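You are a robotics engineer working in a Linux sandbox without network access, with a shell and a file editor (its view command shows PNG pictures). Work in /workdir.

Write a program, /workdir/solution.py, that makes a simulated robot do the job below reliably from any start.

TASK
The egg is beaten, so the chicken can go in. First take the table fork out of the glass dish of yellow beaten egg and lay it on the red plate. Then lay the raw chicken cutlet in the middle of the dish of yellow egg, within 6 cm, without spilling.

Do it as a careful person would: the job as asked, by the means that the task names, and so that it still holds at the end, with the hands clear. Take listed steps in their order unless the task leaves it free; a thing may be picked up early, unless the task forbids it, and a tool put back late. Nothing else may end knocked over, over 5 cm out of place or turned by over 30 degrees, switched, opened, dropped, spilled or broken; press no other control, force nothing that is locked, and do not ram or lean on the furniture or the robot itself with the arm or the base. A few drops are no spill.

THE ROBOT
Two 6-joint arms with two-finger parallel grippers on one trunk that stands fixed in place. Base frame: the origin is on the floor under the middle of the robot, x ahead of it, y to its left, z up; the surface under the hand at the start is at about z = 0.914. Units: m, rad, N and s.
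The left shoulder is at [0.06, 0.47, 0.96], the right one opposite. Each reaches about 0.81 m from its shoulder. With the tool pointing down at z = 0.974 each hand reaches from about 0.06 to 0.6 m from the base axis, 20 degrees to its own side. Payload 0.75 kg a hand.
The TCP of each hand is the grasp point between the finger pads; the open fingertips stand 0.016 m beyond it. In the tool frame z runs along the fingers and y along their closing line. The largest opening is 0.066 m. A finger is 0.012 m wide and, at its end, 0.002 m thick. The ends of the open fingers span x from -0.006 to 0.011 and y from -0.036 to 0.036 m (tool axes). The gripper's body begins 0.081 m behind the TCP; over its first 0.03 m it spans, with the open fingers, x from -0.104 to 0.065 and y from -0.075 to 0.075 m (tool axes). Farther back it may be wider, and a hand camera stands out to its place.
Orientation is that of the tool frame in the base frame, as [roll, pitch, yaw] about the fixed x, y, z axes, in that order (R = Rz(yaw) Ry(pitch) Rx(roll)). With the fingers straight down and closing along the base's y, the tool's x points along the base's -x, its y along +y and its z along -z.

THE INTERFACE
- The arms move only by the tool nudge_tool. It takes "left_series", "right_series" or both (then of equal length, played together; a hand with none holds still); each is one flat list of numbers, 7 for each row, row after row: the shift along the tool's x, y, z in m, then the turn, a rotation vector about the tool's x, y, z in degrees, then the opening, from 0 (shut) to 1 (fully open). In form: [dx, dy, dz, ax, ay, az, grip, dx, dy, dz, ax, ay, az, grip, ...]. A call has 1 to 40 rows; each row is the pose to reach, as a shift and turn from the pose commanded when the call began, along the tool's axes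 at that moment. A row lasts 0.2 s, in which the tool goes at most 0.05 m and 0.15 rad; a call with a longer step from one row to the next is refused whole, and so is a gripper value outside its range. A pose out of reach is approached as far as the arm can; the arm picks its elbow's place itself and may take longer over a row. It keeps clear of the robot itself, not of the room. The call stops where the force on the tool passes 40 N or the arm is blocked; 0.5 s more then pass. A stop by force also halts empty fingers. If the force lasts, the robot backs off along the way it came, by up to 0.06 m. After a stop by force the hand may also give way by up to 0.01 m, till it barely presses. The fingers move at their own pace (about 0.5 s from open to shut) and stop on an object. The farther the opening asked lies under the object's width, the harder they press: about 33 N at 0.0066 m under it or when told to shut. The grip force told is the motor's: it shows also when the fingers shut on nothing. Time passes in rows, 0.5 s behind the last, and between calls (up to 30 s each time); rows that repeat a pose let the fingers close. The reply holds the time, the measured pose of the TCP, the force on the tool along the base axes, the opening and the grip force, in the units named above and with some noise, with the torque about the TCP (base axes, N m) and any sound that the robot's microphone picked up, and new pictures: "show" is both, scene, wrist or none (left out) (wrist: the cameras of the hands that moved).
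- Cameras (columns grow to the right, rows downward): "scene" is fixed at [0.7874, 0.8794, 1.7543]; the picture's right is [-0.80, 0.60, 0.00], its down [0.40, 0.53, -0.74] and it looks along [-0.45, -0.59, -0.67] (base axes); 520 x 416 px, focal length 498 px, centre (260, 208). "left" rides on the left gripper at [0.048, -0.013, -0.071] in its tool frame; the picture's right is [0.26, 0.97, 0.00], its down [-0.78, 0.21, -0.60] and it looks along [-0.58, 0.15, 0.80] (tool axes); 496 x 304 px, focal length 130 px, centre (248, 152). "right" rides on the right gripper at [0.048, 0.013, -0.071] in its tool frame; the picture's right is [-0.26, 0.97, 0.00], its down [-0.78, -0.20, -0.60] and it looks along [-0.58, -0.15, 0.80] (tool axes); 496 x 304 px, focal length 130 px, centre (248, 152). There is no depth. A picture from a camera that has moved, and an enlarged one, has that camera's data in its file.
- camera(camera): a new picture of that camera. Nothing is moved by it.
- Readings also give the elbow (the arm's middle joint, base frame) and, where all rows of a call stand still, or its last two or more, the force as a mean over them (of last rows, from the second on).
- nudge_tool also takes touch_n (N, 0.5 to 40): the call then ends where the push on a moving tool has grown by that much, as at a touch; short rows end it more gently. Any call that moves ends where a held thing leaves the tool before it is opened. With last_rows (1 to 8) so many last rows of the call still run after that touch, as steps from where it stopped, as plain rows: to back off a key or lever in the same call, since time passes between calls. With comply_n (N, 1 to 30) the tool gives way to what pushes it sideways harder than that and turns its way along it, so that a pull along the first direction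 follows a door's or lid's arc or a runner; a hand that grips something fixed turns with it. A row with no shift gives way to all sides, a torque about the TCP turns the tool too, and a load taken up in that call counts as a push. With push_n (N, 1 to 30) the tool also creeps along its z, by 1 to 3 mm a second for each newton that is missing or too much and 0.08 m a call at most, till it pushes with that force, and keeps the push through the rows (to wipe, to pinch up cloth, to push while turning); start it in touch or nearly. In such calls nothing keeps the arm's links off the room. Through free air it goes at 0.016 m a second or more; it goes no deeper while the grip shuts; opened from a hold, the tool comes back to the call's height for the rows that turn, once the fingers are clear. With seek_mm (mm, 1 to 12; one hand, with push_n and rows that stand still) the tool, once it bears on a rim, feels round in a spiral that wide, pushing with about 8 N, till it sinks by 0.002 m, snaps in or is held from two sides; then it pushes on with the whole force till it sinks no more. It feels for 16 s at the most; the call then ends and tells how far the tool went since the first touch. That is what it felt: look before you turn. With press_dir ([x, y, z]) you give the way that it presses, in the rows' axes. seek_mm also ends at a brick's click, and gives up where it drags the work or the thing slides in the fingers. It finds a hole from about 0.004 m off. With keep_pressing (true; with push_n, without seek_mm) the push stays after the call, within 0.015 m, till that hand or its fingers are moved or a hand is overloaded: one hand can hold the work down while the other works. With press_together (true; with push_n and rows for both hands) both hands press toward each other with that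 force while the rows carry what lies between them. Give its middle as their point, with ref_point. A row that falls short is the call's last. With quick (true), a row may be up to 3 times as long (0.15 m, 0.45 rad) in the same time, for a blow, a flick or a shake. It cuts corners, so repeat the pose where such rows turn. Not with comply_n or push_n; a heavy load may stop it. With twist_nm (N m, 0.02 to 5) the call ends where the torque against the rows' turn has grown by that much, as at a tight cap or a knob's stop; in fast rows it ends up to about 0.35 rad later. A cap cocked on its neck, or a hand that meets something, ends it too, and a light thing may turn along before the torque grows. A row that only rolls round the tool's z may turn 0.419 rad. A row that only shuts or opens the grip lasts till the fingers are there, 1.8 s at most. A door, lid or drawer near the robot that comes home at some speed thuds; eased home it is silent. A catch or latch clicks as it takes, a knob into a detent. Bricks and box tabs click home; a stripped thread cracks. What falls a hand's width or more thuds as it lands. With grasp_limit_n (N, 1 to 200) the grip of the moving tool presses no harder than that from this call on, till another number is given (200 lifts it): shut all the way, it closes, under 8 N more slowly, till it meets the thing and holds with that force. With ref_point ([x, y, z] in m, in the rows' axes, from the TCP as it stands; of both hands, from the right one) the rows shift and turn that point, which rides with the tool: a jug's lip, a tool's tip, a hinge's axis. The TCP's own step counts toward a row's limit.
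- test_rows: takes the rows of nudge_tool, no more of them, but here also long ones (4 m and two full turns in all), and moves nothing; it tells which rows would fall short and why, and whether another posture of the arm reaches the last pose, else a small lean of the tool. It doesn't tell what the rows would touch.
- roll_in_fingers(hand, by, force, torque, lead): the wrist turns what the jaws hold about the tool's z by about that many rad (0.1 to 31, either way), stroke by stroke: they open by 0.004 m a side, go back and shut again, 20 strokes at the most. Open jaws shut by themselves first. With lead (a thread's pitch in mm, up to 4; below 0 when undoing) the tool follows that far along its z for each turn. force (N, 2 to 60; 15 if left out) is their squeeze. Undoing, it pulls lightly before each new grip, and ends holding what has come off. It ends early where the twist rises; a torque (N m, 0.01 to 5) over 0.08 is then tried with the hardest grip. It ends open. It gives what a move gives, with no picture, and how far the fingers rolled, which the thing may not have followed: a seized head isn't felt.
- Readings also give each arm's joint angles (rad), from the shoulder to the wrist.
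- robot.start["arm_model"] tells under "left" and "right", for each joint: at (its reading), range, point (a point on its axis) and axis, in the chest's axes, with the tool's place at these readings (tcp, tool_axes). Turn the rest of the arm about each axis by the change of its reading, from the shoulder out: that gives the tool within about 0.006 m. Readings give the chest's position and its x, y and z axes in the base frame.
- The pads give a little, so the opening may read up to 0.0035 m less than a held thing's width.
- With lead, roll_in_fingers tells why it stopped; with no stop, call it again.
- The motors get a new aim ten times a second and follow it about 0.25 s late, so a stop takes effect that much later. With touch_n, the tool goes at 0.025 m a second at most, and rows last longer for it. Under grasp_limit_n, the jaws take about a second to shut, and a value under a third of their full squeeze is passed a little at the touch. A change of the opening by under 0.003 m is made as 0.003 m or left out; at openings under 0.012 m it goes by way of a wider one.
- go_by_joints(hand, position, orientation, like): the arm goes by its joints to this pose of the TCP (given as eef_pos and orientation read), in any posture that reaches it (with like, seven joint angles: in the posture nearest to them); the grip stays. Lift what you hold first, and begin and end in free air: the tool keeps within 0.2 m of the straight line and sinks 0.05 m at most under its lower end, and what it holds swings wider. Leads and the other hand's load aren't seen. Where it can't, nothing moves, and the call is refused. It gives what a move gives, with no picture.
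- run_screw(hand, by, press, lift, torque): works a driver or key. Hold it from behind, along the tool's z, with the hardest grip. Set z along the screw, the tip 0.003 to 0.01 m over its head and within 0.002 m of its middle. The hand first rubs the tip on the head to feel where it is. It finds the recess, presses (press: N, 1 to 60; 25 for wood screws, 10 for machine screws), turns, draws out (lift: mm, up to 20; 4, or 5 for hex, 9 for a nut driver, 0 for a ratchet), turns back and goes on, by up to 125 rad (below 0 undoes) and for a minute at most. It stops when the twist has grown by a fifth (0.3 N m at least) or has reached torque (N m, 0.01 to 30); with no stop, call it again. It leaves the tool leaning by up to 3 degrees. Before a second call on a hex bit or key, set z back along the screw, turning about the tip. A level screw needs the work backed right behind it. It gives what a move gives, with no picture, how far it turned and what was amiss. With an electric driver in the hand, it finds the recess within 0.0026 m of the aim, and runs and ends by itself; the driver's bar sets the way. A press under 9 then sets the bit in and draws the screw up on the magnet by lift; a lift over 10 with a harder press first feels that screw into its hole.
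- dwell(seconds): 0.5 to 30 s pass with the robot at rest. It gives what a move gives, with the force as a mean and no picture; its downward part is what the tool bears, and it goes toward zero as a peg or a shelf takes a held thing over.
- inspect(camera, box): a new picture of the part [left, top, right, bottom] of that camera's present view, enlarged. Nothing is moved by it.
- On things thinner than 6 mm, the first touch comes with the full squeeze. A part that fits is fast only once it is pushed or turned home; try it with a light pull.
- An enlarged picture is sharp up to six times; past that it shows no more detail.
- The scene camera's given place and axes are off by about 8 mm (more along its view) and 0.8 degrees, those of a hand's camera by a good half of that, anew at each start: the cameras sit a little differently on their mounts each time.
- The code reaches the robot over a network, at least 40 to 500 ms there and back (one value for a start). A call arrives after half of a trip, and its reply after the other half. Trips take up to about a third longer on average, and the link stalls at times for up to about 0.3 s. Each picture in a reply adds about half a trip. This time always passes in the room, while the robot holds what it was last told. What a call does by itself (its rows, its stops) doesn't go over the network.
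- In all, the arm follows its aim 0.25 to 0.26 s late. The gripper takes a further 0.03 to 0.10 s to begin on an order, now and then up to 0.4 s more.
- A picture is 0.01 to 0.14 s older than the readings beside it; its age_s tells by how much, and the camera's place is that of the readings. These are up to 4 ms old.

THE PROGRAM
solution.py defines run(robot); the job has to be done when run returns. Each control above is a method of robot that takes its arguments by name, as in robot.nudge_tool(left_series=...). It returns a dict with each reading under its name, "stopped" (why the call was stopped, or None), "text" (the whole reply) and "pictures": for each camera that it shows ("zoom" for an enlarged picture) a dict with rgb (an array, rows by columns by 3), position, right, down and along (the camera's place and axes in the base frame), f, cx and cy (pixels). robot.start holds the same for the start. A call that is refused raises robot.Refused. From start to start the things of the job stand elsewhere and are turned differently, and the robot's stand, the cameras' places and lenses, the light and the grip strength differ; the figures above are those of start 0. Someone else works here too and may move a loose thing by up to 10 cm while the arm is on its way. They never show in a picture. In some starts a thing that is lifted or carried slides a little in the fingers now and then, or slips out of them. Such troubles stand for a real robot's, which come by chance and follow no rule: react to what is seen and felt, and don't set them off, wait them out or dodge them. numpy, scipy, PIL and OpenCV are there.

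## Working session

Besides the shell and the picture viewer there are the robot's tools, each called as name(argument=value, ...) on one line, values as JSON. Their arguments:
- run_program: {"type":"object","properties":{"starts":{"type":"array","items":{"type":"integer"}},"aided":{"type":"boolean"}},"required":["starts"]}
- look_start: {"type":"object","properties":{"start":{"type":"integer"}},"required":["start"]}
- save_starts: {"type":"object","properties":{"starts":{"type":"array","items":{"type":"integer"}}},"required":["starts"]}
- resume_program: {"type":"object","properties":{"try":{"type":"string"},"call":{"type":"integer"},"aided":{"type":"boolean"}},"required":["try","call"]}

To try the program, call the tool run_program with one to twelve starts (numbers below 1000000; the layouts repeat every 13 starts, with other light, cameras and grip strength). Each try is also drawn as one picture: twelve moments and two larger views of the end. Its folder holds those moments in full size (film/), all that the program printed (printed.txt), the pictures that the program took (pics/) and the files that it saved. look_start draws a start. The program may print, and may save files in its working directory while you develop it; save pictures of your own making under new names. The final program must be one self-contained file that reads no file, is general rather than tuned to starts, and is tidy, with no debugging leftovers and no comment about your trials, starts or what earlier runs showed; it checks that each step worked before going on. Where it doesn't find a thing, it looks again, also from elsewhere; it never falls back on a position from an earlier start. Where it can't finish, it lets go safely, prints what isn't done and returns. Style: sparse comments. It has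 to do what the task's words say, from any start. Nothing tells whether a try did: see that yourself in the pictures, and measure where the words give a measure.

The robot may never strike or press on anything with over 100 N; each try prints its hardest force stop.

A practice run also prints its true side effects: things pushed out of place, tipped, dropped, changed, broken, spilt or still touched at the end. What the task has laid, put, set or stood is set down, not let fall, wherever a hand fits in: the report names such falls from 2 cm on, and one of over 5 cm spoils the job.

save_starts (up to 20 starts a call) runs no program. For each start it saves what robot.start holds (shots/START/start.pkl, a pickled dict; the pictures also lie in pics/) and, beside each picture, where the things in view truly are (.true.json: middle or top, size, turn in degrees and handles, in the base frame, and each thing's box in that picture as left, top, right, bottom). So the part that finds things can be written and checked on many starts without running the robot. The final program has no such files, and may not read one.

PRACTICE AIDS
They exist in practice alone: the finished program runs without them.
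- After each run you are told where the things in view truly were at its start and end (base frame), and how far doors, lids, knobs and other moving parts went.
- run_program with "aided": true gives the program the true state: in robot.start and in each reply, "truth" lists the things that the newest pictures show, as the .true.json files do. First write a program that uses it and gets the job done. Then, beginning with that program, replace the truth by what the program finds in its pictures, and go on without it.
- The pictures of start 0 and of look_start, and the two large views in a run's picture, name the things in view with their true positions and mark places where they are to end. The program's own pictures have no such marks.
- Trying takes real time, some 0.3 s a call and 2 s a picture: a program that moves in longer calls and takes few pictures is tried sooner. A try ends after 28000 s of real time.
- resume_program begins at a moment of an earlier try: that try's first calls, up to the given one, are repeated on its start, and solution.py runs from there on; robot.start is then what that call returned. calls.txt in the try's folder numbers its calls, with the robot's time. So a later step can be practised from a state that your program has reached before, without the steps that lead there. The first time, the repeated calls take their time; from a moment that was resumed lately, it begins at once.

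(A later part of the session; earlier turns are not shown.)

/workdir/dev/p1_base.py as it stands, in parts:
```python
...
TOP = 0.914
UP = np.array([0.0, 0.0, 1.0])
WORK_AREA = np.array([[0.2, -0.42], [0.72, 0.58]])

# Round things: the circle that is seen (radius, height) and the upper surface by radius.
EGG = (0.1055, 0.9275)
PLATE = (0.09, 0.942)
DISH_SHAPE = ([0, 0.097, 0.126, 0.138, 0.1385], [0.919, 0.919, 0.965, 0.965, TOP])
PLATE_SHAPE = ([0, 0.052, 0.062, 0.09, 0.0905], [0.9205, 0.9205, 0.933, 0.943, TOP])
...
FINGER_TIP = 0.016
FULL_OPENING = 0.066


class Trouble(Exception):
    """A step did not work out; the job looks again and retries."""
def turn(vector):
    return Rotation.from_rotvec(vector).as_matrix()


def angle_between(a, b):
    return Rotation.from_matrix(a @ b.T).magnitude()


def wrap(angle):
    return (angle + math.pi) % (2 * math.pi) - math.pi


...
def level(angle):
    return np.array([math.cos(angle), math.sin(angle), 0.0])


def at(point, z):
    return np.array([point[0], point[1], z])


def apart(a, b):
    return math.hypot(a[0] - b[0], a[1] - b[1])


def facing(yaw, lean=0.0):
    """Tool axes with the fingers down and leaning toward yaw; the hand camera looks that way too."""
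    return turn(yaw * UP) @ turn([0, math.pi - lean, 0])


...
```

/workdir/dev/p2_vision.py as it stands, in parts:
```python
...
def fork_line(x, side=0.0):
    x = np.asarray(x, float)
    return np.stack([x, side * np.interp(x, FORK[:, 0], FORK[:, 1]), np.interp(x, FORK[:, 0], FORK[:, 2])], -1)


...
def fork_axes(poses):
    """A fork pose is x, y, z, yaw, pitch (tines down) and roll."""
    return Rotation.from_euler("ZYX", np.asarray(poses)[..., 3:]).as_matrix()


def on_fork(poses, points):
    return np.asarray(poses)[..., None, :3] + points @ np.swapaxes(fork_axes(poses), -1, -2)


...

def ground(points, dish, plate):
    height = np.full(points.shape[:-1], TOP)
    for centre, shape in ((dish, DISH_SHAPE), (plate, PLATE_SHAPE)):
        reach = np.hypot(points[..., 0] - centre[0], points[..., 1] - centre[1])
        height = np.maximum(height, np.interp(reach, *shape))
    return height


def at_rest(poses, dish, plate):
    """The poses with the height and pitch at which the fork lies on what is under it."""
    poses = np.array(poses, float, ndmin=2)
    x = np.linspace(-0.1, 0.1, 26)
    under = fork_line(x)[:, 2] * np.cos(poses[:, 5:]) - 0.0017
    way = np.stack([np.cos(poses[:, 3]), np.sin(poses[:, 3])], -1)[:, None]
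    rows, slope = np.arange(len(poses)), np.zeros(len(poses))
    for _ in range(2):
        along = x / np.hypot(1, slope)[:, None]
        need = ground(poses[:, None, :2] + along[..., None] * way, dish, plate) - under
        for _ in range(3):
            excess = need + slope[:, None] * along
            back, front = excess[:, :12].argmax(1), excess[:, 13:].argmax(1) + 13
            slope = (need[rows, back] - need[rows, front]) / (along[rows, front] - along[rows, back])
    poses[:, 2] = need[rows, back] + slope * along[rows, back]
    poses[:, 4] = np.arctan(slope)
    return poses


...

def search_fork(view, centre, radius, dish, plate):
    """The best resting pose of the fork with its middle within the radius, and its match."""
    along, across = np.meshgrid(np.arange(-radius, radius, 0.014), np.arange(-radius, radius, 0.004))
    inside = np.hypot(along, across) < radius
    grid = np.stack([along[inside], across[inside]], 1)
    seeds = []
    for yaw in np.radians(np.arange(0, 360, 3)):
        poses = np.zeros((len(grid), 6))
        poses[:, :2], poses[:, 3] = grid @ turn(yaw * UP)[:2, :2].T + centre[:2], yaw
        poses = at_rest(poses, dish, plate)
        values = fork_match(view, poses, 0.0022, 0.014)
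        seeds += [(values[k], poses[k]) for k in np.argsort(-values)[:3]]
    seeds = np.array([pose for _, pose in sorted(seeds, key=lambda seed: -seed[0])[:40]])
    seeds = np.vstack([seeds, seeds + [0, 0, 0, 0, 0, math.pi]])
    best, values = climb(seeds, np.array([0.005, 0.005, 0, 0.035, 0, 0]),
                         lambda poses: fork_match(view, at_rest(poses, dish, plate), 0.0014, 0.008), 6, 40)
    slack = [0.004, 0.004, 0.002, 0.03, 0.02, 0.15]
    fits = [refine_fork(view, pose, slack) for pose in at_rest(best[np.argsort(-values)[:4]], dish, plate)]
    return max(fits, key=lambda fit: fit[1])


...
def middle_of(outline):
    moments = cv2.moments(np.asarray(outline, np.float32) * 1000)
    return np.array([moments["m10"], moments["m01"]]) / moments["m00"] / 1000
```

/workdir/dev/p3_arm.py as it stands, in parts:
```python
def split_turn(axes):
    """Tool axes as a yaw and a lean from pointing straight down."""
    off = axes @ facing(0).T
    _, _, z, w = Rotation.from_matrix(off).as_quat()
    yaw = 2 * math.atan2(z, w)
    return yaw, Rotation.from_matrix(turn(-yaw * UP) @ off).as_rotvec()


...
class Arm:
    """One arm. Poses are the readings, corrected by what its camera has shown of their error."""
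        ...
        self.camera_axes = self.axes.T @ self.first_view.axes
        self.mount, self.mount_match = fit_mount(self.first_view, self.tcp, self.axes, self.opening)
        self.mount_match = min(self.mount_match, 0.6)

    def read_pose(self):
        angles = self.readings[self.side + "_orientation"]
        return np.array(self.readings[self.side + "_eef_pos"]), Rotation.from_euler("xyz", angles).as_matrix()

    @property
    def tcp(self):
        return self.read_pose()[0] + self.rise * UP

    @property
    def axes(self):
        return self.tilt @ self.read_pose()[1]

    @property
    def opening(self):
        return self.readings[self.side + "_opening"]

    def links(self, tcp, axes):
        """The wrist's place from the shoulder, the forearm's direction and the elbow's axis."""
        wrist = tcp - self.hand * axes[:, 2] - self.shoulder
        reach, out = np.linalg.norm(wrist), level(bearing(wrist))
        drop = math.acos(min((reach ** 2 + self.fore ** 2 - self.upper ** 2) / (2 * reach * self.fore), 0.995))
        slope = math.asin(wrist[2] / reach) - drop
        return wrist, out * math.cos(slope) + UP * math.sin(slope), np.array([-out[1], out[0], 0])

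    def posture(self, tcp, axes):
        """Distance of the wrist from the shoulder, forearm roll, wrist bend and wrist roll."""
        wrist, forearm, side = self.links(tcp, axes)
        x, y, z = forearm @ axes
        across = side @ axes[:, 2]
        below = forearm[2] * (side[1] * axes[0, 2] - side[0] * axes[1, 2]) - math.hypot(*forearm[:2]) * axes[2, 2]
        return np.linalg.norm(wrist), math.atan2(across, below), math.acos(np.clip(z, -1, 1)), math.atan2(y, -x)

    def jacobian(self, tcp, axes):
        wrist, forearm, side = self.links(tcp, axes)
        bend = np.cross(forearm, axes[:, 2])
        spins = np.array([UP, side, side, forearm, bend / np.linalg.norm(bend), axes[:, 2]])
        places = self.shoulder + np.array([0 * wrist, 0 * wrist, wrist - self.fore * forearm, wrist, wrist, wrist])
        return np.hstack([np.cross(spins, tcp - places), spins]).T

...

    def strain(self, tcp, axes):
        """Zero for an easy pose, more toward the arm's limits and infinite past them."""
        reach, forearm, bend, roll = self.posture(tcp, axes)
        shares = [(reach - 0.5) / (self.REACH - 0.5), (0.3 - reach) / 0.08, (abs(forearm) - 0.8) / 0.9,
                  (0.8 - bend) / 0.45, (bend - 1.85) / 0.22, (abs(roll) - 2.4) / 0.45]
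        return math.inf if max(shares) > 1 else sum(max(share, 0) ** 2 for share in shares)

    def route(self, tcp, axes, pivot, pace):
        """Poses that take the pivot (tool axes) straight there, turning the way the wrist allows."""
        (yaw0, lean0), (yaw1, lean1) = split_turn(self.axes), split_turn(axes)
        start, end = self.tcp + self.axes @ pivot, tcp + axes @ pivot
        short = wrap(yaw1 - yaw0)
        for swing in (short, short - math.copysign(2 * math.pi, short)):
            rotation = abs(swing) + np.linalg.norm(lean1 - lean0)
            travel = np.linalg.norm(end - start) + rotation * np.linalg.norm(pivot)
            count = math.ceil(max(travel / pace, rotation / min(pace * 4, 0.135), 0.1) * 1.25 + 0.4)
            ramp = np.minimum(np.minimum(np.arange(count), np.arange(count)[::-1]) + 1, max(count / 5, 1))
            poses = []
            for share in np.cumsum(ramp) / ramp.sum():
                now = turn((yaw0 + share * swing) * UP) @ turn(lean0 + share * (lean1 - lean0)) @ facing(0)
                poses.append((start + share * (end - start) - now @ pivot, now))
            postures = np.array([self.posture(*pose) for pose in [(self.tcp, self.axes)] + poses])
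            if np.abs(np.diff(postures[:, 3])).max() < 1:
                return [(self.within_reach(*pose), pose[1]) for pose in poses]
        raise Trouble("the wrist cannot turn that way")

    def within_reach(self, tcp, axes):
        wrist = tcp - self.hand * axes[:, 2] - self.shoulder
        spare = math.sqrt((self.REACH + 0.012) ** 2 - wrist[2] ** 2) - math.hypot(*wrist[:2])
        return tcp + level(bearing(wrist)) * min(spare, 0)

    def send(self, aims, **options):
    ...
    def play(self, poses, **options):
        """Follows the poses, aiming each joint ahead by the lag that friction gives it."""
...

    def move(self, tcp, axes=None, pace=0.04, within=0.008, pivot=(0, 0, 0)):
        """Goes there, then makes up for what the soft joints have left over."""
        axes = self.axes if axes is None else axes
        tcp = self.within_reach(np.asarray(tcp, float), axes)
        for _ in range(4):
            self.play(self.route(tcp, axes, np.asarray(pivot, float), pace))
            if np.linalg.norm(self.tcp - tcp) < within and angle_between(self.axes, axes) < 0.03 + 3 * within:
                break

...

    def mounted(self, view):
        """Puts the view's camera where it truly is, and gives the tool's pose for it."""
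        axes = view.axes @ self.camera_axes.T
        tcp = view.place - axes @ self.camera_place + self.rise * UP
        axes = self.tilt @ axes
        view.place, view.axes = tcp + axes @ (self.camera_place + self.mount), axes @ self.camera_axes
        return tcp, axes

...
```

View /workdir/runs/008_start7/film.png

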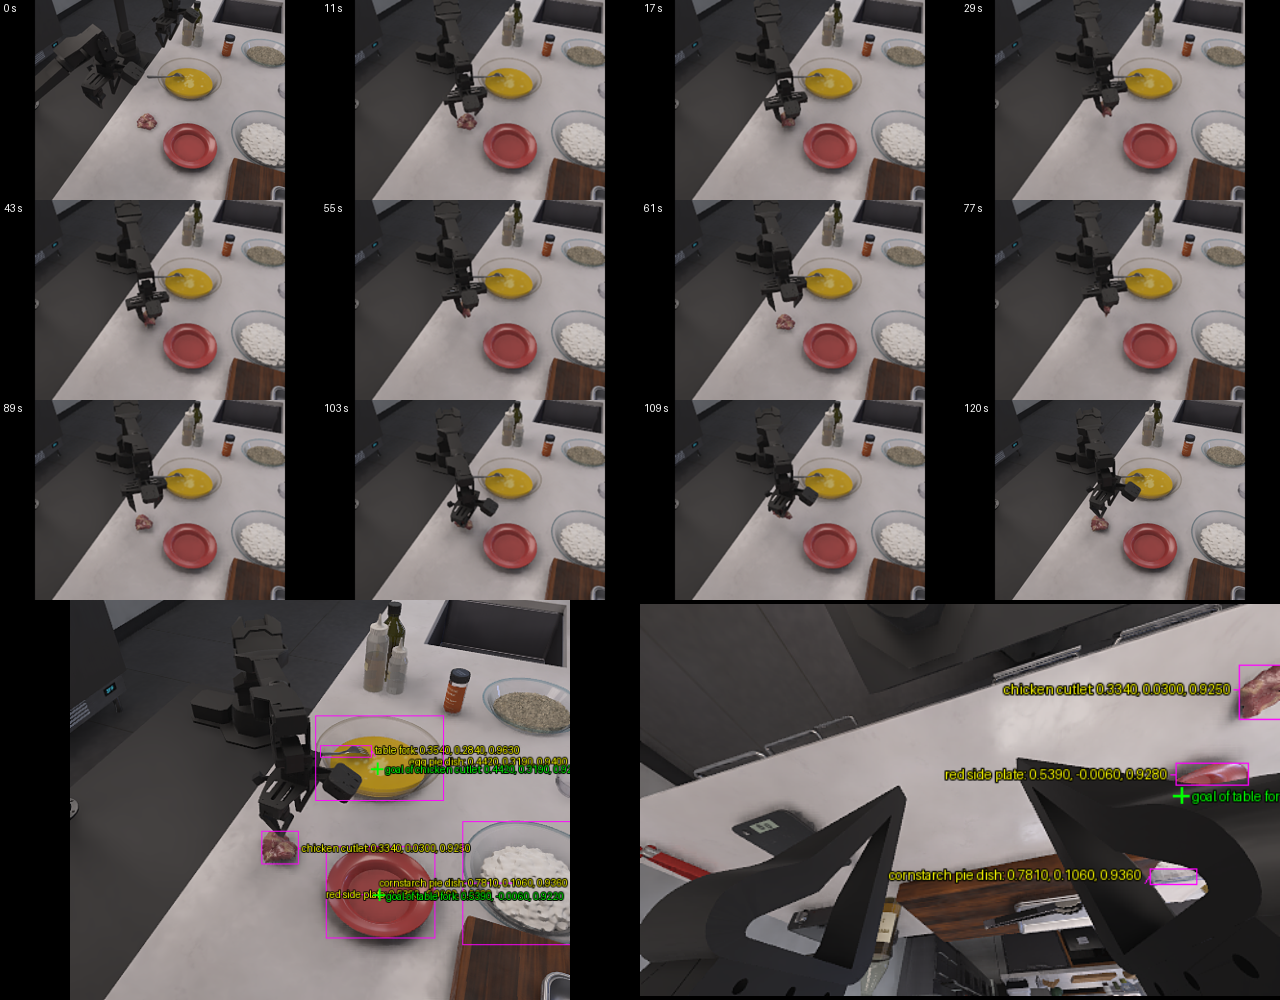

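```bash
cd /workdir && cp -r dev dev_old && python3 - <<'E'
import re
p=open('dev/p2_vision.py').read()
old=p[p.index('def ground('):p.index('def at_rest(')]
new='''def ground(points, dish, plate, margin=0.0):
    """The greatest height of counter, dish or plate within the margin round each point."""
    height = np.full(points.shape[:-1], TOP)
    for centre, shape in ((dish, DISH_SHAPE), (plate, PLATE_SHAPE)):
        reach = np.hypot(points[..., 0] - centre[0], points[..., 1] - centre[1])
        height = np.maximum(height, np.interp(np.clip(shape[0][-2], reach - margin, reach + margin), *shape))
    return height


'''
p=p.replace(old,new)
old=p[p.index('def search_fork('):p.index('    along, across = np.meshgrid')]
p=p.replace(old,'''def search_fork(view, centre, radius, dish, plate, yaws=np.radians(np.arange(0, 360, 3))):
    """The best resting pose of the fork with its middle within the radius, and its match."""
''').replace("    for yaw in np.radians(np.arange(0, 360, 3)):\n        poses = np.zeros","    for yaw in yaws:\n        poses = np.zeros")
open('dev/p2_vision.py','w').write(p)

p=open('dev/p3_arm.py').read()
old=p[p.index('    def links('):p.index('    def jacobian(')]
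new='''    def links(self, tcp, axes):
        """The wrist's place from the shoulder, the forearm's direction and the elbow's axis."""
        wrist = tcp - self.hand * axes[..., 2] - self.shoulder
        reach = np.linalg.norm(wrist, axis=-1, keepdims=True)
        out = wrist * [1, 1, 0] / np.linalg.norm(wrist[..., :2], axis=-1, keepdims=True)
        drop = np.arccos(np.minimum((reach ** 2 + self.fore ** 2 - self.upper ** 2) / (2 * reach * self.fore), 0.995))
        slope = np.arcsin(wrist[..., 2:] / reach) - drop
        return wrist, out * np.cos(slope) + UP * np.sin(slope), np.cross(UP, out)

    def posture(self, tcp, axes):
        """Distance of the wrist from the shoulder, forearm roll, wrist bend and wrist roll."""
        wrist, forearm, side = self.links(tcp, axes)
        x, y, z = ((forearm * axes[..., k]).sum(-1) for k in range(3))
        across, below = ((way * axes[..., 2]).sum(-1) for way in (side, np.cross(side, forearm)))
        return np.linalg.norm(wrist, axis=-1), np.arctan2(across, below), np.arccos(z.clip(-1, 1)), np.arctan2(y, -x)

'''
p=p.replace(old,new)
old=p[p.index('    def strain('):p.index('    def within_reach(')]
new='''    def strain(self, tcp, axes):
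        """Zero for an easy pose, about one at a limit of the arm and steeply more past it."""
        reach, forearm, bend, roll = self.posture(tcp, axes)
        shares = np.array([(reach - 0.5) / (self.REACH - 0.5), (0.3 - reach) / 0.08, (abs(forearm) - 0.8) / 0.9,
                           (0.8 - bend) / 0.45, (bend - 1.85) / 0.22, (abs(roll) - 2.4) / 0.45]).clip(0)
        return (shares ** 2 + 100 * (shares - 1).clip(0)).sum(0)

    def route(self, first, last, pace, pivot=np.zeros(3)):
        """Poses that take the pivot (tool axes) straight there, turning the way the wrist allows."""
        (yaw0, lean0), (yaw1, lean1) = split_turn(first[1]), split_turn(last[1])
        start, end = first[0] + first[1] @ pivot, last[0] + last[1] @ pivot
        short, routes = wrap(yaw1 - yaw0), []
        for swing in (short, short - math.copysign(2 * math.pi, short)):
            rotation = abs(swing) + np.linalg.norm(lean1 - lean0)
            travel = np.linalg.norm(end - start) + rotation * np.linalg.norm(pivot)
            count = math.ceil(max(travel / pace, rotation / min(pace * 4, 0.135), 0.1) * 1.25 + 0.4)
            ramp = np.minimum(np.minimum(np.arange(count), np.arange(count)[::-1]) + 1, max(count / 5, 1))
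            share = np.r_[0, np.cumsum(ramp) / ramp.sum()][:, None]
            axes = turn((yaw0 + share * swing) * UP) @ turn(lean0 + share * (lean1 - lean0)) @ facing(0)
            tcps = start + share * (end - start) - axes @ pivot
            routes.append([(self.within_reach(*pose), pose[1]) for pose in zip(tcps[1:], axes[1:])])
            if np.abs(np.diff(self.posture(tcps, axes)[3])).max() < 3:
                return routes[-1]
        return routes[0]

'''
p=p.replace(old,new)
old=p[p.index('    def move('):p.index('    def mounted(')]
new='''    def move(self, tcp, axes=None, pace=0.04, within=0.008, tries=3):
        """Goes straight there, then makes up for what the soft joints have left over."""
        axes = self.axes if axes is None else axes
        tcp = self.within_reach(np.asarray(tcp, float), axes)
        for _ in range(tries):
            if np.linalg.norm(self.tcp - tcp) < within and angle_between(self.axes, axes) < 0.03 + 3 * within:
                break
            self.play(self.route(self.pose, (tcp, axes), pace))

    def set_grip(self, width, force=None, rows=1):
        self.grip = width / FULL_OPENING
        self.send([self.aim] * rows, **({"grasp_limit_n": force} if force else {}))

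'''
p=p.replace(old,new)
p=p.replace('''    @property
    def opening(self):''','''    @property
    def pose(self):
        return self.tcp, self.axes

    @property
    def opening(self):''')
p=re.sub(r"(        if _VERBOSE: print.*)\n",r"\1 #D\n",p)
open('dev/p3_arm.py','w').write(p)
E
cat > dev/p4_plan.py <<'E'
def hand_points(opening):
    """Fingertips and the rest of the hand in the tool frame."""
    def corners(xs, ys, z):
        return [[x, side * y, z] for x in xs for y in ys for side in (-1, 1)]

    rest = corners((-0.012, 0.018), [opening / 2 + 0.016], -0.025) + corners((-0.04, 0.04), [0.04], -0.2)
    for z in (-0.081, -0.12):
        rest += corners((-0.04, 0.01, 0.065), (0.025, 0.075), z) + corners([-0.104], [0.035], z)
    return np.array(corners((-0.005, 0.006), (0.004, opening / 2 + 0.002), FINGER_TIP)), np.array(rest)


def placed(tcp, axes, points):
    return tcp[..., None, :] + points @ np.swapaxes(axes, -1, -2)


class Counter:
    """Where the things were last seen, and what that leaves free."""

    def __init__(self):
        self.dish = self.plate = self.cutlet = self.fork = None
        self.left_end = WORK_AREA[1, 1]

    def ground(self, points, margin=0.0):
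        return ground(points, self.dish, self.plate, margin)

    def at_rest(self, poses):
        return at_rest(poses, self.dish, self.plate)

    def headroom(self, points, margin):
        """Height of the points over everything, with the bottles to the left and the dishes at the back."""
        left = (points[..., 1] - self.left_end) * 10 + TOP
        back = (points[..., 0] - BACK_ROW) * 10 + TOP
        floor = np.maximum(np.minimum(left, BOTTLE_TOP), np.minimum(back, BACK_ROW_TOP))
        return (points[..., 2] - np.maximum(floor, self.ground(points, margin))).min(-1)

    def hand_room(self, tcp, axes, opening):
        """Room under the fingertips, and under the rest of the hand."""
        tips, rest = hand_points(opening)
        return self.headroom(placed(tcp, axes, tips), 0.007), self.headroom(placed(tcp, axes, rest), 0.015) - 0.012

    def is_bare(self, points):
        """Whether all the points lie over bare counter, well inside its front edge."""
        bare = (self.ground(points, 0.025) <= TOP) & (points[..., 0] > FRONT_EDGE) & (points[..., 0] < BACK_ROW - 0.03)
        if self.cutlet is not None:
            bare &= np.linalg.norm(points[..., :2] - self.cutlet, axis=-1) > 0.07
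        return bare.all(-1)


def fork_grasps():
    """Ways to pinch the handle across its width: tool places and axes in the fork's frame, and their costs."""
    places, axes, costs = [], [], []
    for x, lean, flip in itertools.product((-0.08, -0.066, -0.045, -0.02, 0.005, 0.028), range(-45, 50, 5), (0, 1)):
        tool = facing(0, math.radians(lean)) @ turn(flip * math.pi * UP)
        places.append(np.array([x, 0, 0]) - tool[:, 2] * (FINGER_TIP - 0.008))
        axes.append(tool)
        costs.append(0.8 * (lean / 45) ** 2 + 3 * (x + 0.08))
    return np.array(places), np.array(axes), np.array(costs)


def on_handle(poses, places, axes):
    """Tool poses for grasps on forks at the poses; the fingers stay level however the fork is rolled."""
    poses = np.array(poses, ndmin=2)
    upright = fork_axes(poses * [1, 1, 1, 1, 1, 0])[:, None]
    arch = fork_line(places[:, 0] + axes[:, 0, 2] * (FINGER_TIP - 0.008)) * UP
    tcp = on_fork(poses, arch) + (upright @ places[..., None])[..., 0]
    return tcp, upright @ axes


def grasp_costs(counter, arm, tcp, axes, opening):
    """Cost of each tool pose, and how far it has to be raised for the fingertips to stay free."""
    tips, rest = counter.hand_room(tcp, axes, opening)
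    raised = (-tips).clip(0)
    blocked = (-rest - raised).clip(0) + (raised - 0.009).clip(0)
    return arm.strain(tcp, axes) + (raised / 0.006) ** 2 + 5000 * blocked, raised


def resting_places(counter):
    """Fork poses on the plate, and in the dish or on the counter to change the grip; each with a cost."""
    yaws = np.radians(np.arange(0, 360, 10))

    def round_about(centre, back):
        return [[*(centre - back * level(yaw)[:2]), 0, yaw, 0, 0] for yaw in yaws]

    on_plate = round_about(counter.plate, 0.03) + round_about(counter.plate, 0.012)
    in_dish = round_about(counter.dish, 0.092)
    between_arms = np.array([[x, y, 0, yaw, 0, 0] for x in (0.36, 0.44, 0.52, 0.58) for y in (-0.15, -0.07, 0, 0.07)
                             for yaw in yaws[::3]])
    bare = between_arms[counter.is_bare(on_fork(between_arms, fork_line(np.linspace(-0.1, 0.1, 9))))]
    costs = [0] * len(yaws) + [0.3] * len(yaws) + [4] * len(yaws) + [12] * len(bare)
    return counter.at_rest(np.vstack([on_plate, in_dish, bare])), np.array(costs, float)


class ForkPlan:
    """The cheapest way of the fork to the plate, with one change of grip where a single one can't reach."""

    LIMIT = 30

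    def __init__(self, counter, arms):
        self.counter, self.arms = counter, arms
        self.places, self.axes, self.liking = fork_grasps()
        self.poses, self.onward = resting_places(counter)
        tool = on_handle(self.poses, self.places, self.axes)
        self.costs = np.array([grasp_costs(counter, arm, *tool, FORK_OPENING)[0] for arm in arms])
        final = self.onward < 1
        last_leg = (self.costs[:, final] + self.onward[final, None]).min(1) + self.liking
        self.onward[~final] += (self.costs[:, ~final] + last_leg[:, None]).min((0, 2))

    def pick(self, fork, favourite=None):
        """The arm and the tool pose with which to take the fork."""
        tcp, axes = (part[0] for part in on_handle(fork, self.places, self.axes))
        costs, raised = zip(*(grasp_costs(self.counter, arm, tcp, axes, FORK_OPENING) for arm in self.arms))
        total = np.array(costs) + self.liking + (self.costs + self.onward[:, None]).min(1)
        if favourite is not None:
            total[favourite] -= 1
        choice = np.unravel_index(total.argmin(), total.shape)
        if total[choice] > self.LIMIT:
            raise Trouble("no hand can take the fork and reach the plate")
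        side, grasp = choice
        self.total = total[choice] #D
        return choice, (tcp[grasp] + raised[side][grasp] * UP, axes[grasp])

    def lay(self, arm, place, axes):
        """The fork pose and tool pose for laying it down, with the tool at this pose in the fork's frame."""
        upright = fork_axes(self.poses)
        tcp, axes = self.poses[:, :3] + upright @ place, upright @ axes
        costs, raised = grasp_costs(self.counter, arm, tcp, axes, FORK_OPENING)
        best = (costs + self.onward + 0.15 * np.linalg.norm(axes - arm.axes, axis=(1, 2))).argmin()
        return self.poses[best], (tcp[best] + (raised[best] + 0.002) * UP, axes[best])


def cutlet_grasp(counter, arm, outline):
    """Cost and tool pose of the best pinch through the cutlet's middle, with both fingertips equally low."""
    middle, options = middle_of(outline), []
    for yaw in np.radians(np.arange(0, 360, 5)):
        ahead, across = level(yaw), level(yaw + math.pi / 2)
        along, aside = (outline - middle) @ ahead[:2], (outline - middle) @ across[:2]
        for shift in (-0.005, 0, 0.005):
            chord = aside[np.abs(along - shift) < 0.005]
            spot = at(middle, 0) + ahead * shift + across * (chord.max() + chord.min()) / 2
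            spot[2] = counter.ground(spot) + 0.001
            cost = (max(np.ptp(chord) - 0.063, 0) / 0.01) ** 2 + 40 * abs(shift)
            for lean in np.radians(np.arange(0, 50, 5)):
                axes = facing(yaw, lean)
                tcp = spot - axes[:, 2] * FINGER_TIP + 0.005 * math.sin(lean) * UP
                options.append((cost + 2 * lean ** 2, tcp, axes))
    liking, tcp, axes = (np.array(part) for part in zip(*options))
    costs, raised = grasp_costs(counter, arm, tcp, axes, FULL_OPENING)
    total = costs + liking + 0.15 * np.linalg.norm(axes - arm.axes, axis=(1, 2))
    best = total.argmin()
    return total[best], (tcp[best] + raised[best] * UP, axes[best])


def find_way(counter, arm, goal, pace, load=None):
    """The easiest of a few ways to the goal that keep the hand and its load (tool axes) off everything."""
    start = arm.pose
    pivot = np.zeros(3) if load is None else load.mean(0)
    first, last = (tcp + axes @ pivot for tcp, axes in (start, goal))
    ways = [[goal]]
    for spot, rise in itertools.product((first, (first + last) / 2, last, at(counter.dish - [0.02, 0.09], 0)),
                                        (0, 0.05, 0.12)):
        spot = at(spot, max(first[2], last[2]) + rise)
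        stops = [(at(first, spot[2]), start[1]), (spot, start[1]), (spot, goal[1]), (at(last, spot[2]), goal[1])]
        ways.append([(point - axes @ pivot, axes) for point, axes in stops] + [goal])
    best = math.inf, None
    for stops in ways:
        poses = [pose for leg in zip([start] + stops, stops) for pose in arm.route(*leg, pace, pivot)]
        tcp, axes = (np.array(part) for part in zip(*poses))
        tips, rest = counter.hand_room(tcp, axes, arm.opening)
        room = np.minimum(tips - 0.008, rest)
        if load is not None:
            room = np.minimum(room, counter.headroom(placed(tcp, axes, load), 0.015) - 0.008)
        cost = arm.strain(tcp, axes).max() * 0.3 + 1000 * (-room).clip(0).max() + 0.05 * len(poses)
        best = min(best, (cost, poses), key=lambda option: option[0])
    counter.way = best[0], len(best[1]) #D
    return best[1]


E
python3 - <<'E'
p=open('/workdir/dev/p1_base.py').read()
p=p.replace('''WORK_AREA = np.array([[0.2, -0.42], [0.72, 0.58]])
''','''WORK_AREA = np.array([[0.2, -0.42], [0.72, 0.58]])
FRONT_EDGE = 0.325
BACK_ROW, BACK_ROW_TOP = 0.655, 0.975
BOTTLE_GAP, BOTTLE_TOP = 0.22, 1.125
''').replace('''FULL_OPENING = 0.066
''','''FULL_OPENING = 0.066
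FORK_OPENING = 0.036
''')
open('/workdir/dev/p1_base.py','w').write(p)
E
cat > dev/lib.py <<'E'
import sys;sys.path.insert(0,'/workdir/dev')
from u import *
import glob,time
_VERBOSE=False
for f in ('p1_base','p2_vision','p3_arm','p4_plan'): exec(compile(open(f'/workdir/dev/{f}.py').read(),f,'exec'))
def truth(s):
    T={}
    for f in glob.glob(f'/workdir/shots/{s}/pics/*.true.json'):
        t=json.load(open(f));t=t if isinstance(t,list) else t['things']
        for o in t:T[o['name']]=o
    return T
E
cat > /tmp/t.py <<'E'
exec(open('/workdir/dev/lib.py').read())
st=pickle.load(open('shots/7/start.pkl','rb'));rd=dict(st);arms=[Arm(None,rd,s) for s in('left','right')]
def setpose(a,p):
    rd[a.side+'_eef_pos']=p[0];rd[a.side+'_orientation']=Rotation.from_matrix(p[1]).as_euler('xyz')
for s in range(13):
    if s==8: continue
    T=truth(s);c=Counter();c.dish=np.array(T['egg pie dish']['centre'][:2]);c.plate=np.array(T['red side plate']['centre'][:2]);c.cutlet=np.array(T['chicken cutlet']['centre'][:2]);c.left_end=c.dish[1]+BOTTLE_GAP
    f=T['table fork'];fork=np.array([*f['centre'],math.radians(f['yaw']),math.radians(21),0])
    print(s,'yaw',f['yaw'],'rest',c.at_rest(fork)[0,[2,4]])
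    t=time.time();plan=ForkPlan(c,arms);t=time.time()-t
    for leg in range(3):
        ch,g=plan.pick(fork);a=arms[ch[0]]
        setpose(a,(at(c.dish,1.13)-[.07,0,0],facing(0)) if ch[0]==0 else (np.array([.4,-.2,1.1]),facing(0)))
        find_way(c,a,(g[0]-g[1][:,2]*.05,g[1]),.04);w0=c.way
        F=fork_axes(fork);place,ax=F.T@(g[0]-fork[:3]),F.T@g[1]
        load=(fork_line(np.linspace(-.1,.1,9))-place)@ax
        setpose(a,(g[0]+.065*UP,g[1]))
        pose,h=plan.lay(a,place,ax)
        find_way(c,a,(at(h[0],max(h[0][2]+.045,0)+(.02 if apart(pose,c.dish)<.12 else 0)),h[1]),.03,load)
        print(f'   {a.side} total {plan.total:.1f} s {plan.places[ch[1]][0]:.3f} beta {math.degrees(math.asin(plan.axes[ch[1]][0,2])):.0f} flip {ch[1]%2} pick',np.round(a.posture(*g),2),'lay yaw',round(math.degrees(pose[3])),'on','plate' if apart(pose,c.plate)<.05 else 'dish' if apart(pose,c.dish)<.12 else 'counter',round(apart(pose,c.plate),3),np.round(a.posture(*h),2),'ways',np.round(w0,1),np.round(c.way,1),f't {t:.1f}')
        fork=pose
        if apart(pose,c.plate)<.05: break
E
python3 /tmp/t.py
```

```text
0 yaw 165.0 rest [0.9587 0.3343]
   left total 5.2 s -0.079 beta -5 flip 1 pick [ 0.5   0.19  0.98 -0.44] lay yaw 60 on dish 0.393 [ 0.44 -0.43  1.21  1.42] ways [0.4 8. ] [ 1. 20.] t 0.2
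   left total 1.2 s -0.085 beta 40 flip 0 pick [ 0.5   0.29  1.63 -2.21] lay yaw 300 on plate 0.03 [ 0.56 -0.09  0.78  0.14] ways [ 0.8 14. ] [ 1.6 26. ] t 0.2
1 yaw -92.0 rest [0.958  0.3276]
   left total 0.2 s -0.083 beta 20 flip 0 pick [0.43 0.02 1.35 1.59] lay yaw 300 on plate 0.03 [ 0.51 -0.11  1.07  0.35] ways [ 0.8 16. ] [ 1. 20.] t 0.2
2 yaw 146.0 rest [0.9581 0.3289]
   left total 0.7 s -0.083 beta 20 flip 1 pick [ 0.52 -0.    1.49  0.04] lay yaw 290 on plate 0.03 [ 0.54 -0.16  1.16 -2.6 ] ways [0.5 8. ] [ 2.7 46. ] t 0.2
3 yaw -53.0 rest [0.9584 0.3315]
   left total 1.5 s -0.000 beta 40 flip 0 pick [ 0.35 -0.28  0.97  0.89] lay yaw 310 on plate 0.03 [ 0.56 -0.02  0.78  0.03] ways [ 0.6 13. ] [ 1.2 18. ] t 0.2
4 yaw -10.0 rest [0.9582 0.3297]
   left total 1.4 s -0.086 beta 45 flip 0 pick [ 0.29  0.38  1.1  -1.07] lay yaw 310 on plate 0.03 [ 0.55  0.08  0.64 -0.12] ways [0.3 6. ] [ 1.4 23. ] t 0.2
5 yaw 175.0 rest [0.9584 0.3317]
   left total 4.7 s -0.078 beta -15 flip 1 pick [ 0.51  0.31  0.82 -0.53] lay yaw 60 on dish 0.321 [ 0.46 -0.62  1.33  1.72] ways [0.4 8. ] [ 1.2 22. ] t 0.2
   left total 0.6 s -0.085 beta 35 flip 0 pick [ 0.5   0.25  1.54 -2.  ] lay yaw 310 on plate 0.03 [ 0.52 -0.01  0.77  0.01] ways [ 0.7 13. ] [ 1.3 24. ] t 0.2
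6 yaw -20.0 rest [0.9587 0.3343]
   left total 0.5 s -0.084 beta 30 flip 0 pick [ 0.29 -0.02  1.25  0.14] lay yaw 310 on plate 0.03 [ 0.53  0.05  0.91 -0.11] ways [0.3 6. ] [ 1.3 24. ] t 0.2
7 yaw 49.0 rest [0.9587 0.3343]
   left total 0.3 s -0.083 beta 25 flip 0 pick [ 0.42  0.07  1.36 -1.7 ] lay yaw 320 on plate 0.03 [ 0.52  0.05  0.98 -0.14] ways [0.5 9. ] [ 1.1 21. ] t 0.2
9 yaw 48.0 rest [0.9584 0.332 ]
   left total 1.3 s -0.086 beta 45 flip 0 pick [ 0.49  0.36  1.61 -2.12] lay yaw 310 on plate 0.03 [ 0.54  0.17  0.64 -0.25] ways [ 0.7 13. ] [ 1.3 23. ] t 0.2
10 yaw -140.0 rest [0.9584 0.3317]
   left total 4.8 s -0.079 beta -10 flip 0 pick [0.51 0.5  1.16 1.98] lay yaw 320 on dish 0.494 [0.4  0.19 1.72 0.37] ways [ 1.7 29. ] [ 1. 19.] t 0.2
   left total 0.8 s -0.085 beta 35 flip 0 pick [ 0.3  -0.19  1.12  0.76] lay yaw 310 on plate 0.03 [ 0.54 -0.04  0.83  0.08] ways [ 0.5 10. ] [ 1.3 22. ] t 0.2
11 yaw -173.0 rest [0.9587 0.3343]
   left total 5.4 s -0.064 beta -15 flip 0 pick [0.51 0.52 0.98 2.15] lay yaw 40 on dish 0.361 [ 0.46 -0.6   1.42 -1.29] ways [ 7.5 48. ] [20.2 51. ] t 0.2
   left total 1.2 s -0.085 beta 40 flip 0 pick [ 0.49  0.34  1.51 -1.94] lay yaw 310 on plate 0.03 [ 0.56  0.11  0.79 -0.18] ways [ 0.6 11. ] [ 1.3 21. ] t 0.2
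12 yaw -107.0 rest [0.9587 0.3343]
   left total 0.7 s -0.083 beta 25 flip 0 pick [ 0.52 -0.06  1.52  1.98] lay yaw 310 on plate 0.03 [ 0.54 -0.    1.05  0.  ] ways [ 1.1 19. ] [ 1.5 25. ] t 0.2
```

```bash
cd /workdir && python3 - <<'E'
p=open('dev/p1_base.py').read()
p=p.replace("[0, 0.097, 0.126, 0.138, 0.1385]","[0, 0.095, 0.116, 0.138, 0.1385]")
open('dev/p1_base.py','w').write(p)
p=open('dev/p4_plan.py').read()
p=p.replace('''        self.costs = np.array([grasp_costs(counter, arm, *tool, FORK_OPENING)[0] for arm in arms])
''','''        self.costs = np.array([grasp_costs(counter, arm, *tool, FORK_OPENING)[0] for arm in arms])
        self.rolls = np.array([arm.posture(*tool)[3] for arm in arms])
''')
p=p.replace('''        total = np.array(costs) + self.liking + (self.costs + self.onward[:, None]).min(1)
''','''        turning = 0.15 * (self.rolls - np.array([arm.posture(tcp, axes)[3] for arm in self.arms])[:, None]) ** 2
        total = np.array(costs) + self.liking + (self.costs + self.onward[:, None] + turning).min(1)
''')
p=p.replace('''        best = (costs + self.onward + 0.15 * np.linalg.norm(axes - arm.axes, axis=(1, 2))).argmin()
''','''        best = (costs + self.onward + 0.15 * (arm.posture(tcp, axes)[3] - arm.posture(*arm.pose)[3]) ** 2).argmin()
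''')
p=p.replace("    counter.way = best[0], len(best[1]) #D\n","    counter.way = best[0], len(best[1]) #D\n")
open('dev/p4_plan.py','w').write(p)
E
python3 /tmp/t.py
cat > /tmp/mc.py <<'E'
exec(open('/workdir/dev/lib.py').read())
st=pickle.load(open('shots/7/start.pkl','rb'));rd=dict(st);arms=[Arm(None,rd,s) for s in('left','right')]
def setpose(a,p):
    rd[a.side+'_eef_pos']=p[0];rd[a.side+'_orientation']=Rotation.from_matrix(p[1]).as_euler('xyz')
rng=np.random.default_rng(1);import collections;cnt=collections.Counter()
for it in range(150):
    s=rng.choice([0,1,2,3,4,5,6,7,9,10,11,12])
    T=truth(s);c=Counter();c.dish=np.array(T['egg pie dish']['centre'][:2]);c.plate=np.array(T['red side plate']['centre'][:2]);c.cutlet=np.array(T['chicken cutlet']['centre'][:2]);c.left_end=c.dish[1]+BOTTLE_GAP
    if it%2:
        p=c.plate+level(rng.uniform(0,6.3))[:2]*.1
        if apart(p,c.dish)>.235 and apart(p,c.cutlet)>.13 and p[0]<.58:c.plate=p
    y=rng.uniform(-3.14,3.14);fork=c.at_rest([*(c.dish-.084*level(y)[:2]+.043*level(y+1.57)[:2]),0,y,0,0])[0]
    plan=ForkPlan(c,arms);out=[];bad=False
    for leg in range(4):
        try: ch,g=plan.pick(fork)
        except Trouble: out.append('FAIL');bad=True;break
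        a=arms[ch[0]]
        setpose(a,(at(c.dish,1.13)-[.07,0,0],facing(0)) if ch[0]==0 else (np.array([.4,-.2,1.1]),facing(0)))
        find_way(c,a,(g[0]-g[1][:,2]*.05,g[1]),.04);w0=c.way
        F=fork_axes(fork);place,ax=F.T@(g[0]-fork[:3]),F.T@g[1]
        load=(fork_line(np.linspace(-.1,.1,9))-place)@ax
        setpose(a,(g[0]+.07*UP,g[1]))
        pose,h=plan.lay(a,place,ax);on='plate' if apart(pose,c.plate)<.05 else 'dish' if apart(pose,c.dish)<.12 else 'counter'
        find_way(c,a,(h[0]+UP*(.05),h[1]),.03,load)
        out.append(f'{a.side} {plan.total:.1f} s{plan.places[ch[1]][0]:.3f} b{math.degrees(math.asin(plan.axes[ch[1]][0,2])):.0f} f{ch[1]%2} {on} y{math.degrees(pose[3]):.0f} w{w0[0]:.0f},{c.way[0]:.0f}')
        cnt[(a.side,on)]+=1;bad|=max(w0[0],c.way[0])>5 or leg>1
        fork=pose
        if on=='plate': break
    if bad: print(s,c.plate.round(2),round(math.degrees(y)),out)
print(cnt)
E
time python3 /tmp/mc.py
```

```text
0 yaw 165.0 rest [0.9606 0.3544]
   left total 5.6 s -0.079 beta -5 flip 1 pick [ 0.5   0.19  0.98 -0.44] lay yaw 220 on dish 0.497 [ 0.45  0.43  1.15 -1.24] ways [0.4 8. ] [ 0.6 11. ] t 0.3
   left total 2.2 s -0.085 beta 40 flip 0 pick [ 0.54 -0.25  1.75  2.32] lay yaw 300 on plate 0.03 [ 0.56 -0.09  0.78  0.14] ways [ 9. 27.] [ 1.7 27. ] t 0.3
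1 yaw -92.0 rest [0.9606 0.3544]
   left total 0.4 s -0.083 beta 20 flip 0 pick [0.43 0.02 1.35 1.59] lay yaw 290 on plate 0.03 [ 0.52 -0.18  1.13  0.6 ] ways [ 0.8 16. ] [ 1. 19.] t 0.2
2 yaw 146.0 rest [0.9606 0.3544]
   left total 1.6 s -0.083 beta 20 flip 1 pick [ 0.52 -0.    1.49  0.04] lay yaw 340 on plate 0.03 [0.55 0.2  1.23 2.43] ways [0.5 8. ] [ 5.9 51. ] t 0.2
3 yaw -53.0 rest [0.9606 0.3544]
   left total 1.7 s -0.048 beta 25 flip 0 pick [ 0.37 -0.05  1.24  0.76] lay yaw 310 on plate 0.012 [ 0.57 -0.01  1.11  0.02] ways [ 0.5 10. ] [ 6.4 20. ] t 0.2
4 yaw -10.0 rest [0.9606 0.3544]
   left total 1.5 s -0.086 beta 45 flip 0 pick [ 0.29  0.38  1.1  -1.07] lay yaw 320 on plate 0.03 [ 0.56  0.34  0.72 -0.5 ] ways [0.3 6. ] [ 1.4 23. ] t 0.2
5 yaw 175.0 rest [0.9606 0.3544]
   left total 5.4 s -0.065 beta -10 flip 1 pick [ 0.51  0.25  0.91 -0.49] lay yaw 60 on dish 0.321 [ 0.46 -0.54  1.34  1.69] ways [0.4 8. ] [ 1.2 22. ] t 0.2
   left total 1.0 s -0.085 beta 40 flip 0 pick [ 0.51  0.31  1.59 -2.02] lay yaw 330 on plate 0.03 [ 0.52  0.43  0.78 -0.73] ways [ 0.8 14. ] [ 1.2 21. ] t 0.2
6 yaw -20.0 rest [0.9606 0.3544]
   left total 0.5 s -0.084 beta 30 flip 0 pick [ 0.29 -0.02  1.25  0.14] lay yaw 310 on plate 0.03 [ 0.53  0.05  0.91 -0.11] ways [0.3 6. ] [ 1.3 24. ] t 0.2
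7 yaw 49.0 rest [0.9606 0.3544]
   left total 0.6 s -0.083 beta 25 flip 0 pick [ 0.42  0.07  1.36 -1.7 ] lay yaw 330 on plate 0.03 [ 0.53  0.16  1.02 -0.41] ways [0.5 9. ] [ 1.1 20. ] t 0.2
9 yaw 48.0 rest [0.9606 0.3544]
   left total 1.8 s -0.086 beta 45 flip 0 pick [ 0.49  0.36  1.61 -2.12] lay yaw 320 on plate 0.03 [ 0.56  0.4   0.75 -0.6 ] ways [ 0.7 13. ] [ 1.4 23. ] t 0.2
10 yaw -140.0 rest [0.9606 0.3544]
   left total 5.2 s -0.078 beta -15 flip 0 pick [0.5  0.61 1.1  1.89] lay yaw 320 on dish 0.494 [0.41 0.22 1.81 0.36] ways [ 1.7 29. ] [ 1.1 19. ] t 0.2
   left total 0.8 s -0.085 beta 35 flip 0 pick [ 0.31 -0.18  1.14  0.73] lay yaw 310 on plate 0.03 [ 0.54 -0.04  0.83  0.08] ways [ 0.5 10. ] [ 1.3 22. ] t 0.2
11 yaw -173.0 rest [0.9606 0.3544]
   left total 6.1 s -0.064 beta -15 flip 0 pick [0.51 0.52 0.98 2.15] lay yaw 320 on dish 0.469 [0.44 0.04 1.86 0.07] ways [ 7.5 48. ] [ 1.7 25. ] t 0.2
   left total 1.3 s -0.085 beta 40 flip 0 pick [ 0.29 -0.06  1.    0.17] lay yaw 300 on plate 0.03 [ 0.56 -0.11  0.79  0.18] ways [ 7.9 11. ] [ 1.4 22. ] t 0.2
12 yaw -107.0 rest [0.9606 0.3544]
   left total 1.2 s -0.083 beta 25 flip 0 pick [ 0.52 -0.06  1.52  1.98] lay yaw 300 on plate 0.03 [ 0.55 -0.11  1.07  0.27] ways [ 1.1 19. ] [ 1.5 25. ] t 0.2
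6 [ 0.54 -0.02] 161 ['left 3.8 s-0.082 b15 f1 plate y300 w5,7']
3 [ 0.56 -0.14] -33 ['left 2.6 s-0.086 b45 f1 plate y300 w37,9']
10 [ 0.56 -0.08] 104 ['left 2.7 s-0.084 b30 f0 plate y320 w6,7']
5 [ 0.52 -0.07] 100 ['left 2.4 s-0.083 b25 f0 plate y320 w6,7']
7 [ 0.46 -0.07] 150 ['left 4.6 s0.023 b40 f1 plate y320 w6,13']
0 [ 0.49 -0.17] -157 ['left 5.5 s-0.080 b0 f0 dish y220 w2,0', 'left 2.2 s-0.085 b40 f0 plate y300 w9,2']
11 [ 0.58 -0.23] -10 ['left 5.7 s-0.079 b-5 f0 dish y60 w0,1', 'right 1.7 s-0.086 b45 f0 plate y350 w1,6']
4 [ 0.53 -0.15] -78 ['left 5.6 s-0.080 b0 f0 dish y320 w1,0', 'left 1.5 s-0.085 b40 f0 plate y310 w8,4']
11 [ 0.5  -0.16] 167 ['left 6.2 s-0.065 b-10 f1 dish y70 w0,1', 'right 1.8 s-0.086 b45 f0 plate y70 w1,5']
11 [ 0.42 -0.22] -171 ['left 6.1 s-0.064 b-15 f0 dish y320 w7,1', 'left 1.3 s-0.085 b40 f0 plate y300 w8,2']
0 [ 0.49 -0.17] -92 ['left 5.6 s-0.080 b0 f0 dish y220 w1,0', 'left 2.2 s-0.085 b40 f0 plate y300 w9,2']
7 [ 0.55 -0.11] -104 ['left 5.2 s-0.079 b-5 f0 dish y320 w1,1', 'left 1.1 s-0.085 b40 f0 plate y310 w8,1']
11 [ 0.5  -0.16] -157 ['left 6.0 s-0.064 b-15 f0 dish y320 w7,1', 'left 1.3 s-0.085 b40 f0 plate y300 w8,2']
10 [ 0.56 -0.08] -121 ['left 2.3 s-0.085 b35 f0 plate y300 w11,7']
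10 [ 0.56 -0.08] -109 ['left 2.3 s-0.070 b30 f0 plate y310 w1,7']
10 [ 0.56 -0.08] -92 ['left 2.0 s-0.070 b30 f0 plate y310 w1,7']
3 [ 0.48 -0.15] -134 ['left 2.7 s-0.084 b30 f0 plate y300 w7,7']
7 [ 0.53 -0.11] -49 ['left 4.8 s-0.080 b0 f0 dish y320 w1,0', 'left 0.9 s-0.085 b40 f0 plate y300 w8,1']
3 [ 0.51 -0.05] -48 ['left 1.7 s-0.048 b25 f0 plate y310 w0,6']
4 [ 0.53 -0.15] -67 ['left 5.5 s-0.080 b0 f0 dish y320 w1,0', 'left 1.5 s-0.085 b40 f0 plate y310 w8,4']
12 [ 0.54 -0.16] 93 ['left 2.6 s-0.086 b45 f0 plate y320 w1,7']
10 [ 0.56 -0.08] -126 ['left 3.1 s-0.070 b30 f0 plate y310 w7,7']
9 [ 0.5  -0.17] -39 ['left 5.3 s-0.080 b0 f0 dish y320 w1,0', 'left 1.3 s-0.085 b40 f0 plate y300 w8,3']
11 [ 0.5  -0.16] -43 ['left 5.3 s-0.080 b0 f0 dish y320 w1,0', 'left 1.3 s-0.085 b40 f0 plate y300 w8,2']
4 [ 0.53 -0.15] -71 ['left 5.5 s-0.080 b0 f0 dish y320 w1,0', 'left 1.5 s-0.085 b40 f0 plate y310 w8,4']
0 [ 0.49 -0.17] -86 ['left 5.6 s-0.080 b0 f0 dish y220 w1,1', 'left 2.2 s-0.085 b40 f0 plate y300 w9,2']
11 [ 0.54 -0.26] 47 ['left 5.4 s-0.080 b0 f0 dish y60 w1,0', 'right 1.8 s-0.086 b45 f0 plate y350 w1,6']
5 [ 0.52 -0.07] 94 ['left 2.0 s-0.083 b25 f0 plate y320 w2,7']
4 [ 0.53 -0.15] -100 ['left 5.7 s-0.079 b-5 f0 dish y320 w1,1', 'left 1.5 s-0.085 b40 f0 plate y310 w8,4']
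6 [ 0.51 -0.2 ] 38 ['left 2.2 s-0.086 b45 f0 plate y310 w1,7']
11 [ 0.42 -0.22] -76 ['left 5.6 s-0.080 b0 f0 dish y320 w1,0', 'left 1.5 s-0.085 b40 f0 plate y300 w8,5']
4 [ 0.53 -0.15] -89 ['left 5.6 s-0.079 b-5 f0 dish y320 w1,1', 'left 1.5 s-0.085 b40 f0 plate y310 w8,4']
4 [ 0.53 -0.15] 99 ['right 4.6 s-0.086 b45 f0 plate y70 w4,6']
0 [ 0.45 -0.26] 25 ['left 15.0 s0.031 b-20 f1 counter y90 w2,1', 'right 1.5 s0.023 b35 f1 plate y60 w6,1']
0 [ 0.49 -0.17] -117 ['left 4.4 s-0.051 b45 f0 plate y300 w29,7']
5 [ 0.52 -0.07] 107 ['left 3.0 s-0.083 b20 f0 plate y310 w6,7']
0 [ 0.49 -0.17] -85 ['left 5.6 s-0.079 b-10 f0 dish y220 w1,1', 'left 2.2 s-0.085 b40 f0 plate y300 w9,2']
5 [0.58 0.01] -41 ['left 1.1 s-0.082 b15 f0 plate y320 w0,6']
6 [ 0.48 -0.1 ] -158 ['left 2.8 s-0.083 b20 f0 plate y300 w7,7']
10 [ 0.56 -0.08] -41 ['left 3.1 s-0.050 b35 f0 plate y310 w8,7']
4 [ 0.44 -0.1 ] -150 ['left 2.3 s-0.082 b15 f0 plate y290 w6,6']
12 [ 0.51 -0.07] -139 ['left 2.6 s-0.083 b20 f0 plate y300 w7,7']
12 [ 0.51 -0.07] -147 ['left 4.1 s-0.001 b45 f1 plate y290 w6,8']
0 [ 0.51 -0.27] 149 ['left 14.8 s0.029 b-5 f1 counter y210 w0,6', 'right 1.4 s0.033 b-35 f0 plate y170 w8,1']
9 [ 0.55 -0.09] -171 ['left 5.6 s-0.064 b-15 f0 dish y320 w7,1', 'left 0.8 s-0.085 b35 f0 plate y310 w1,1']
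0 [ 0.43 -0.25] 161 ['left 11.5 s-0.080 b0 f1 dish y60 w0,1', 'left 7.7 s-0.086 b45 f0 plate y300 w1,7']
4 [ 0.53 -0.15] -120 ['left 5.8 s-0.079 b-5 f0 dish y320 w1,1', 'left 1.5 s-0.085 b40 f0 plate y310 w8,4']
Counter({('left', 'plate'): 132, ('left', 'dish'): 60, ('right', 'plate'): 18, ('left', 'counter'): 2})
real	0m41.536s
user	0m37.994s
sys	0m3.735s
```

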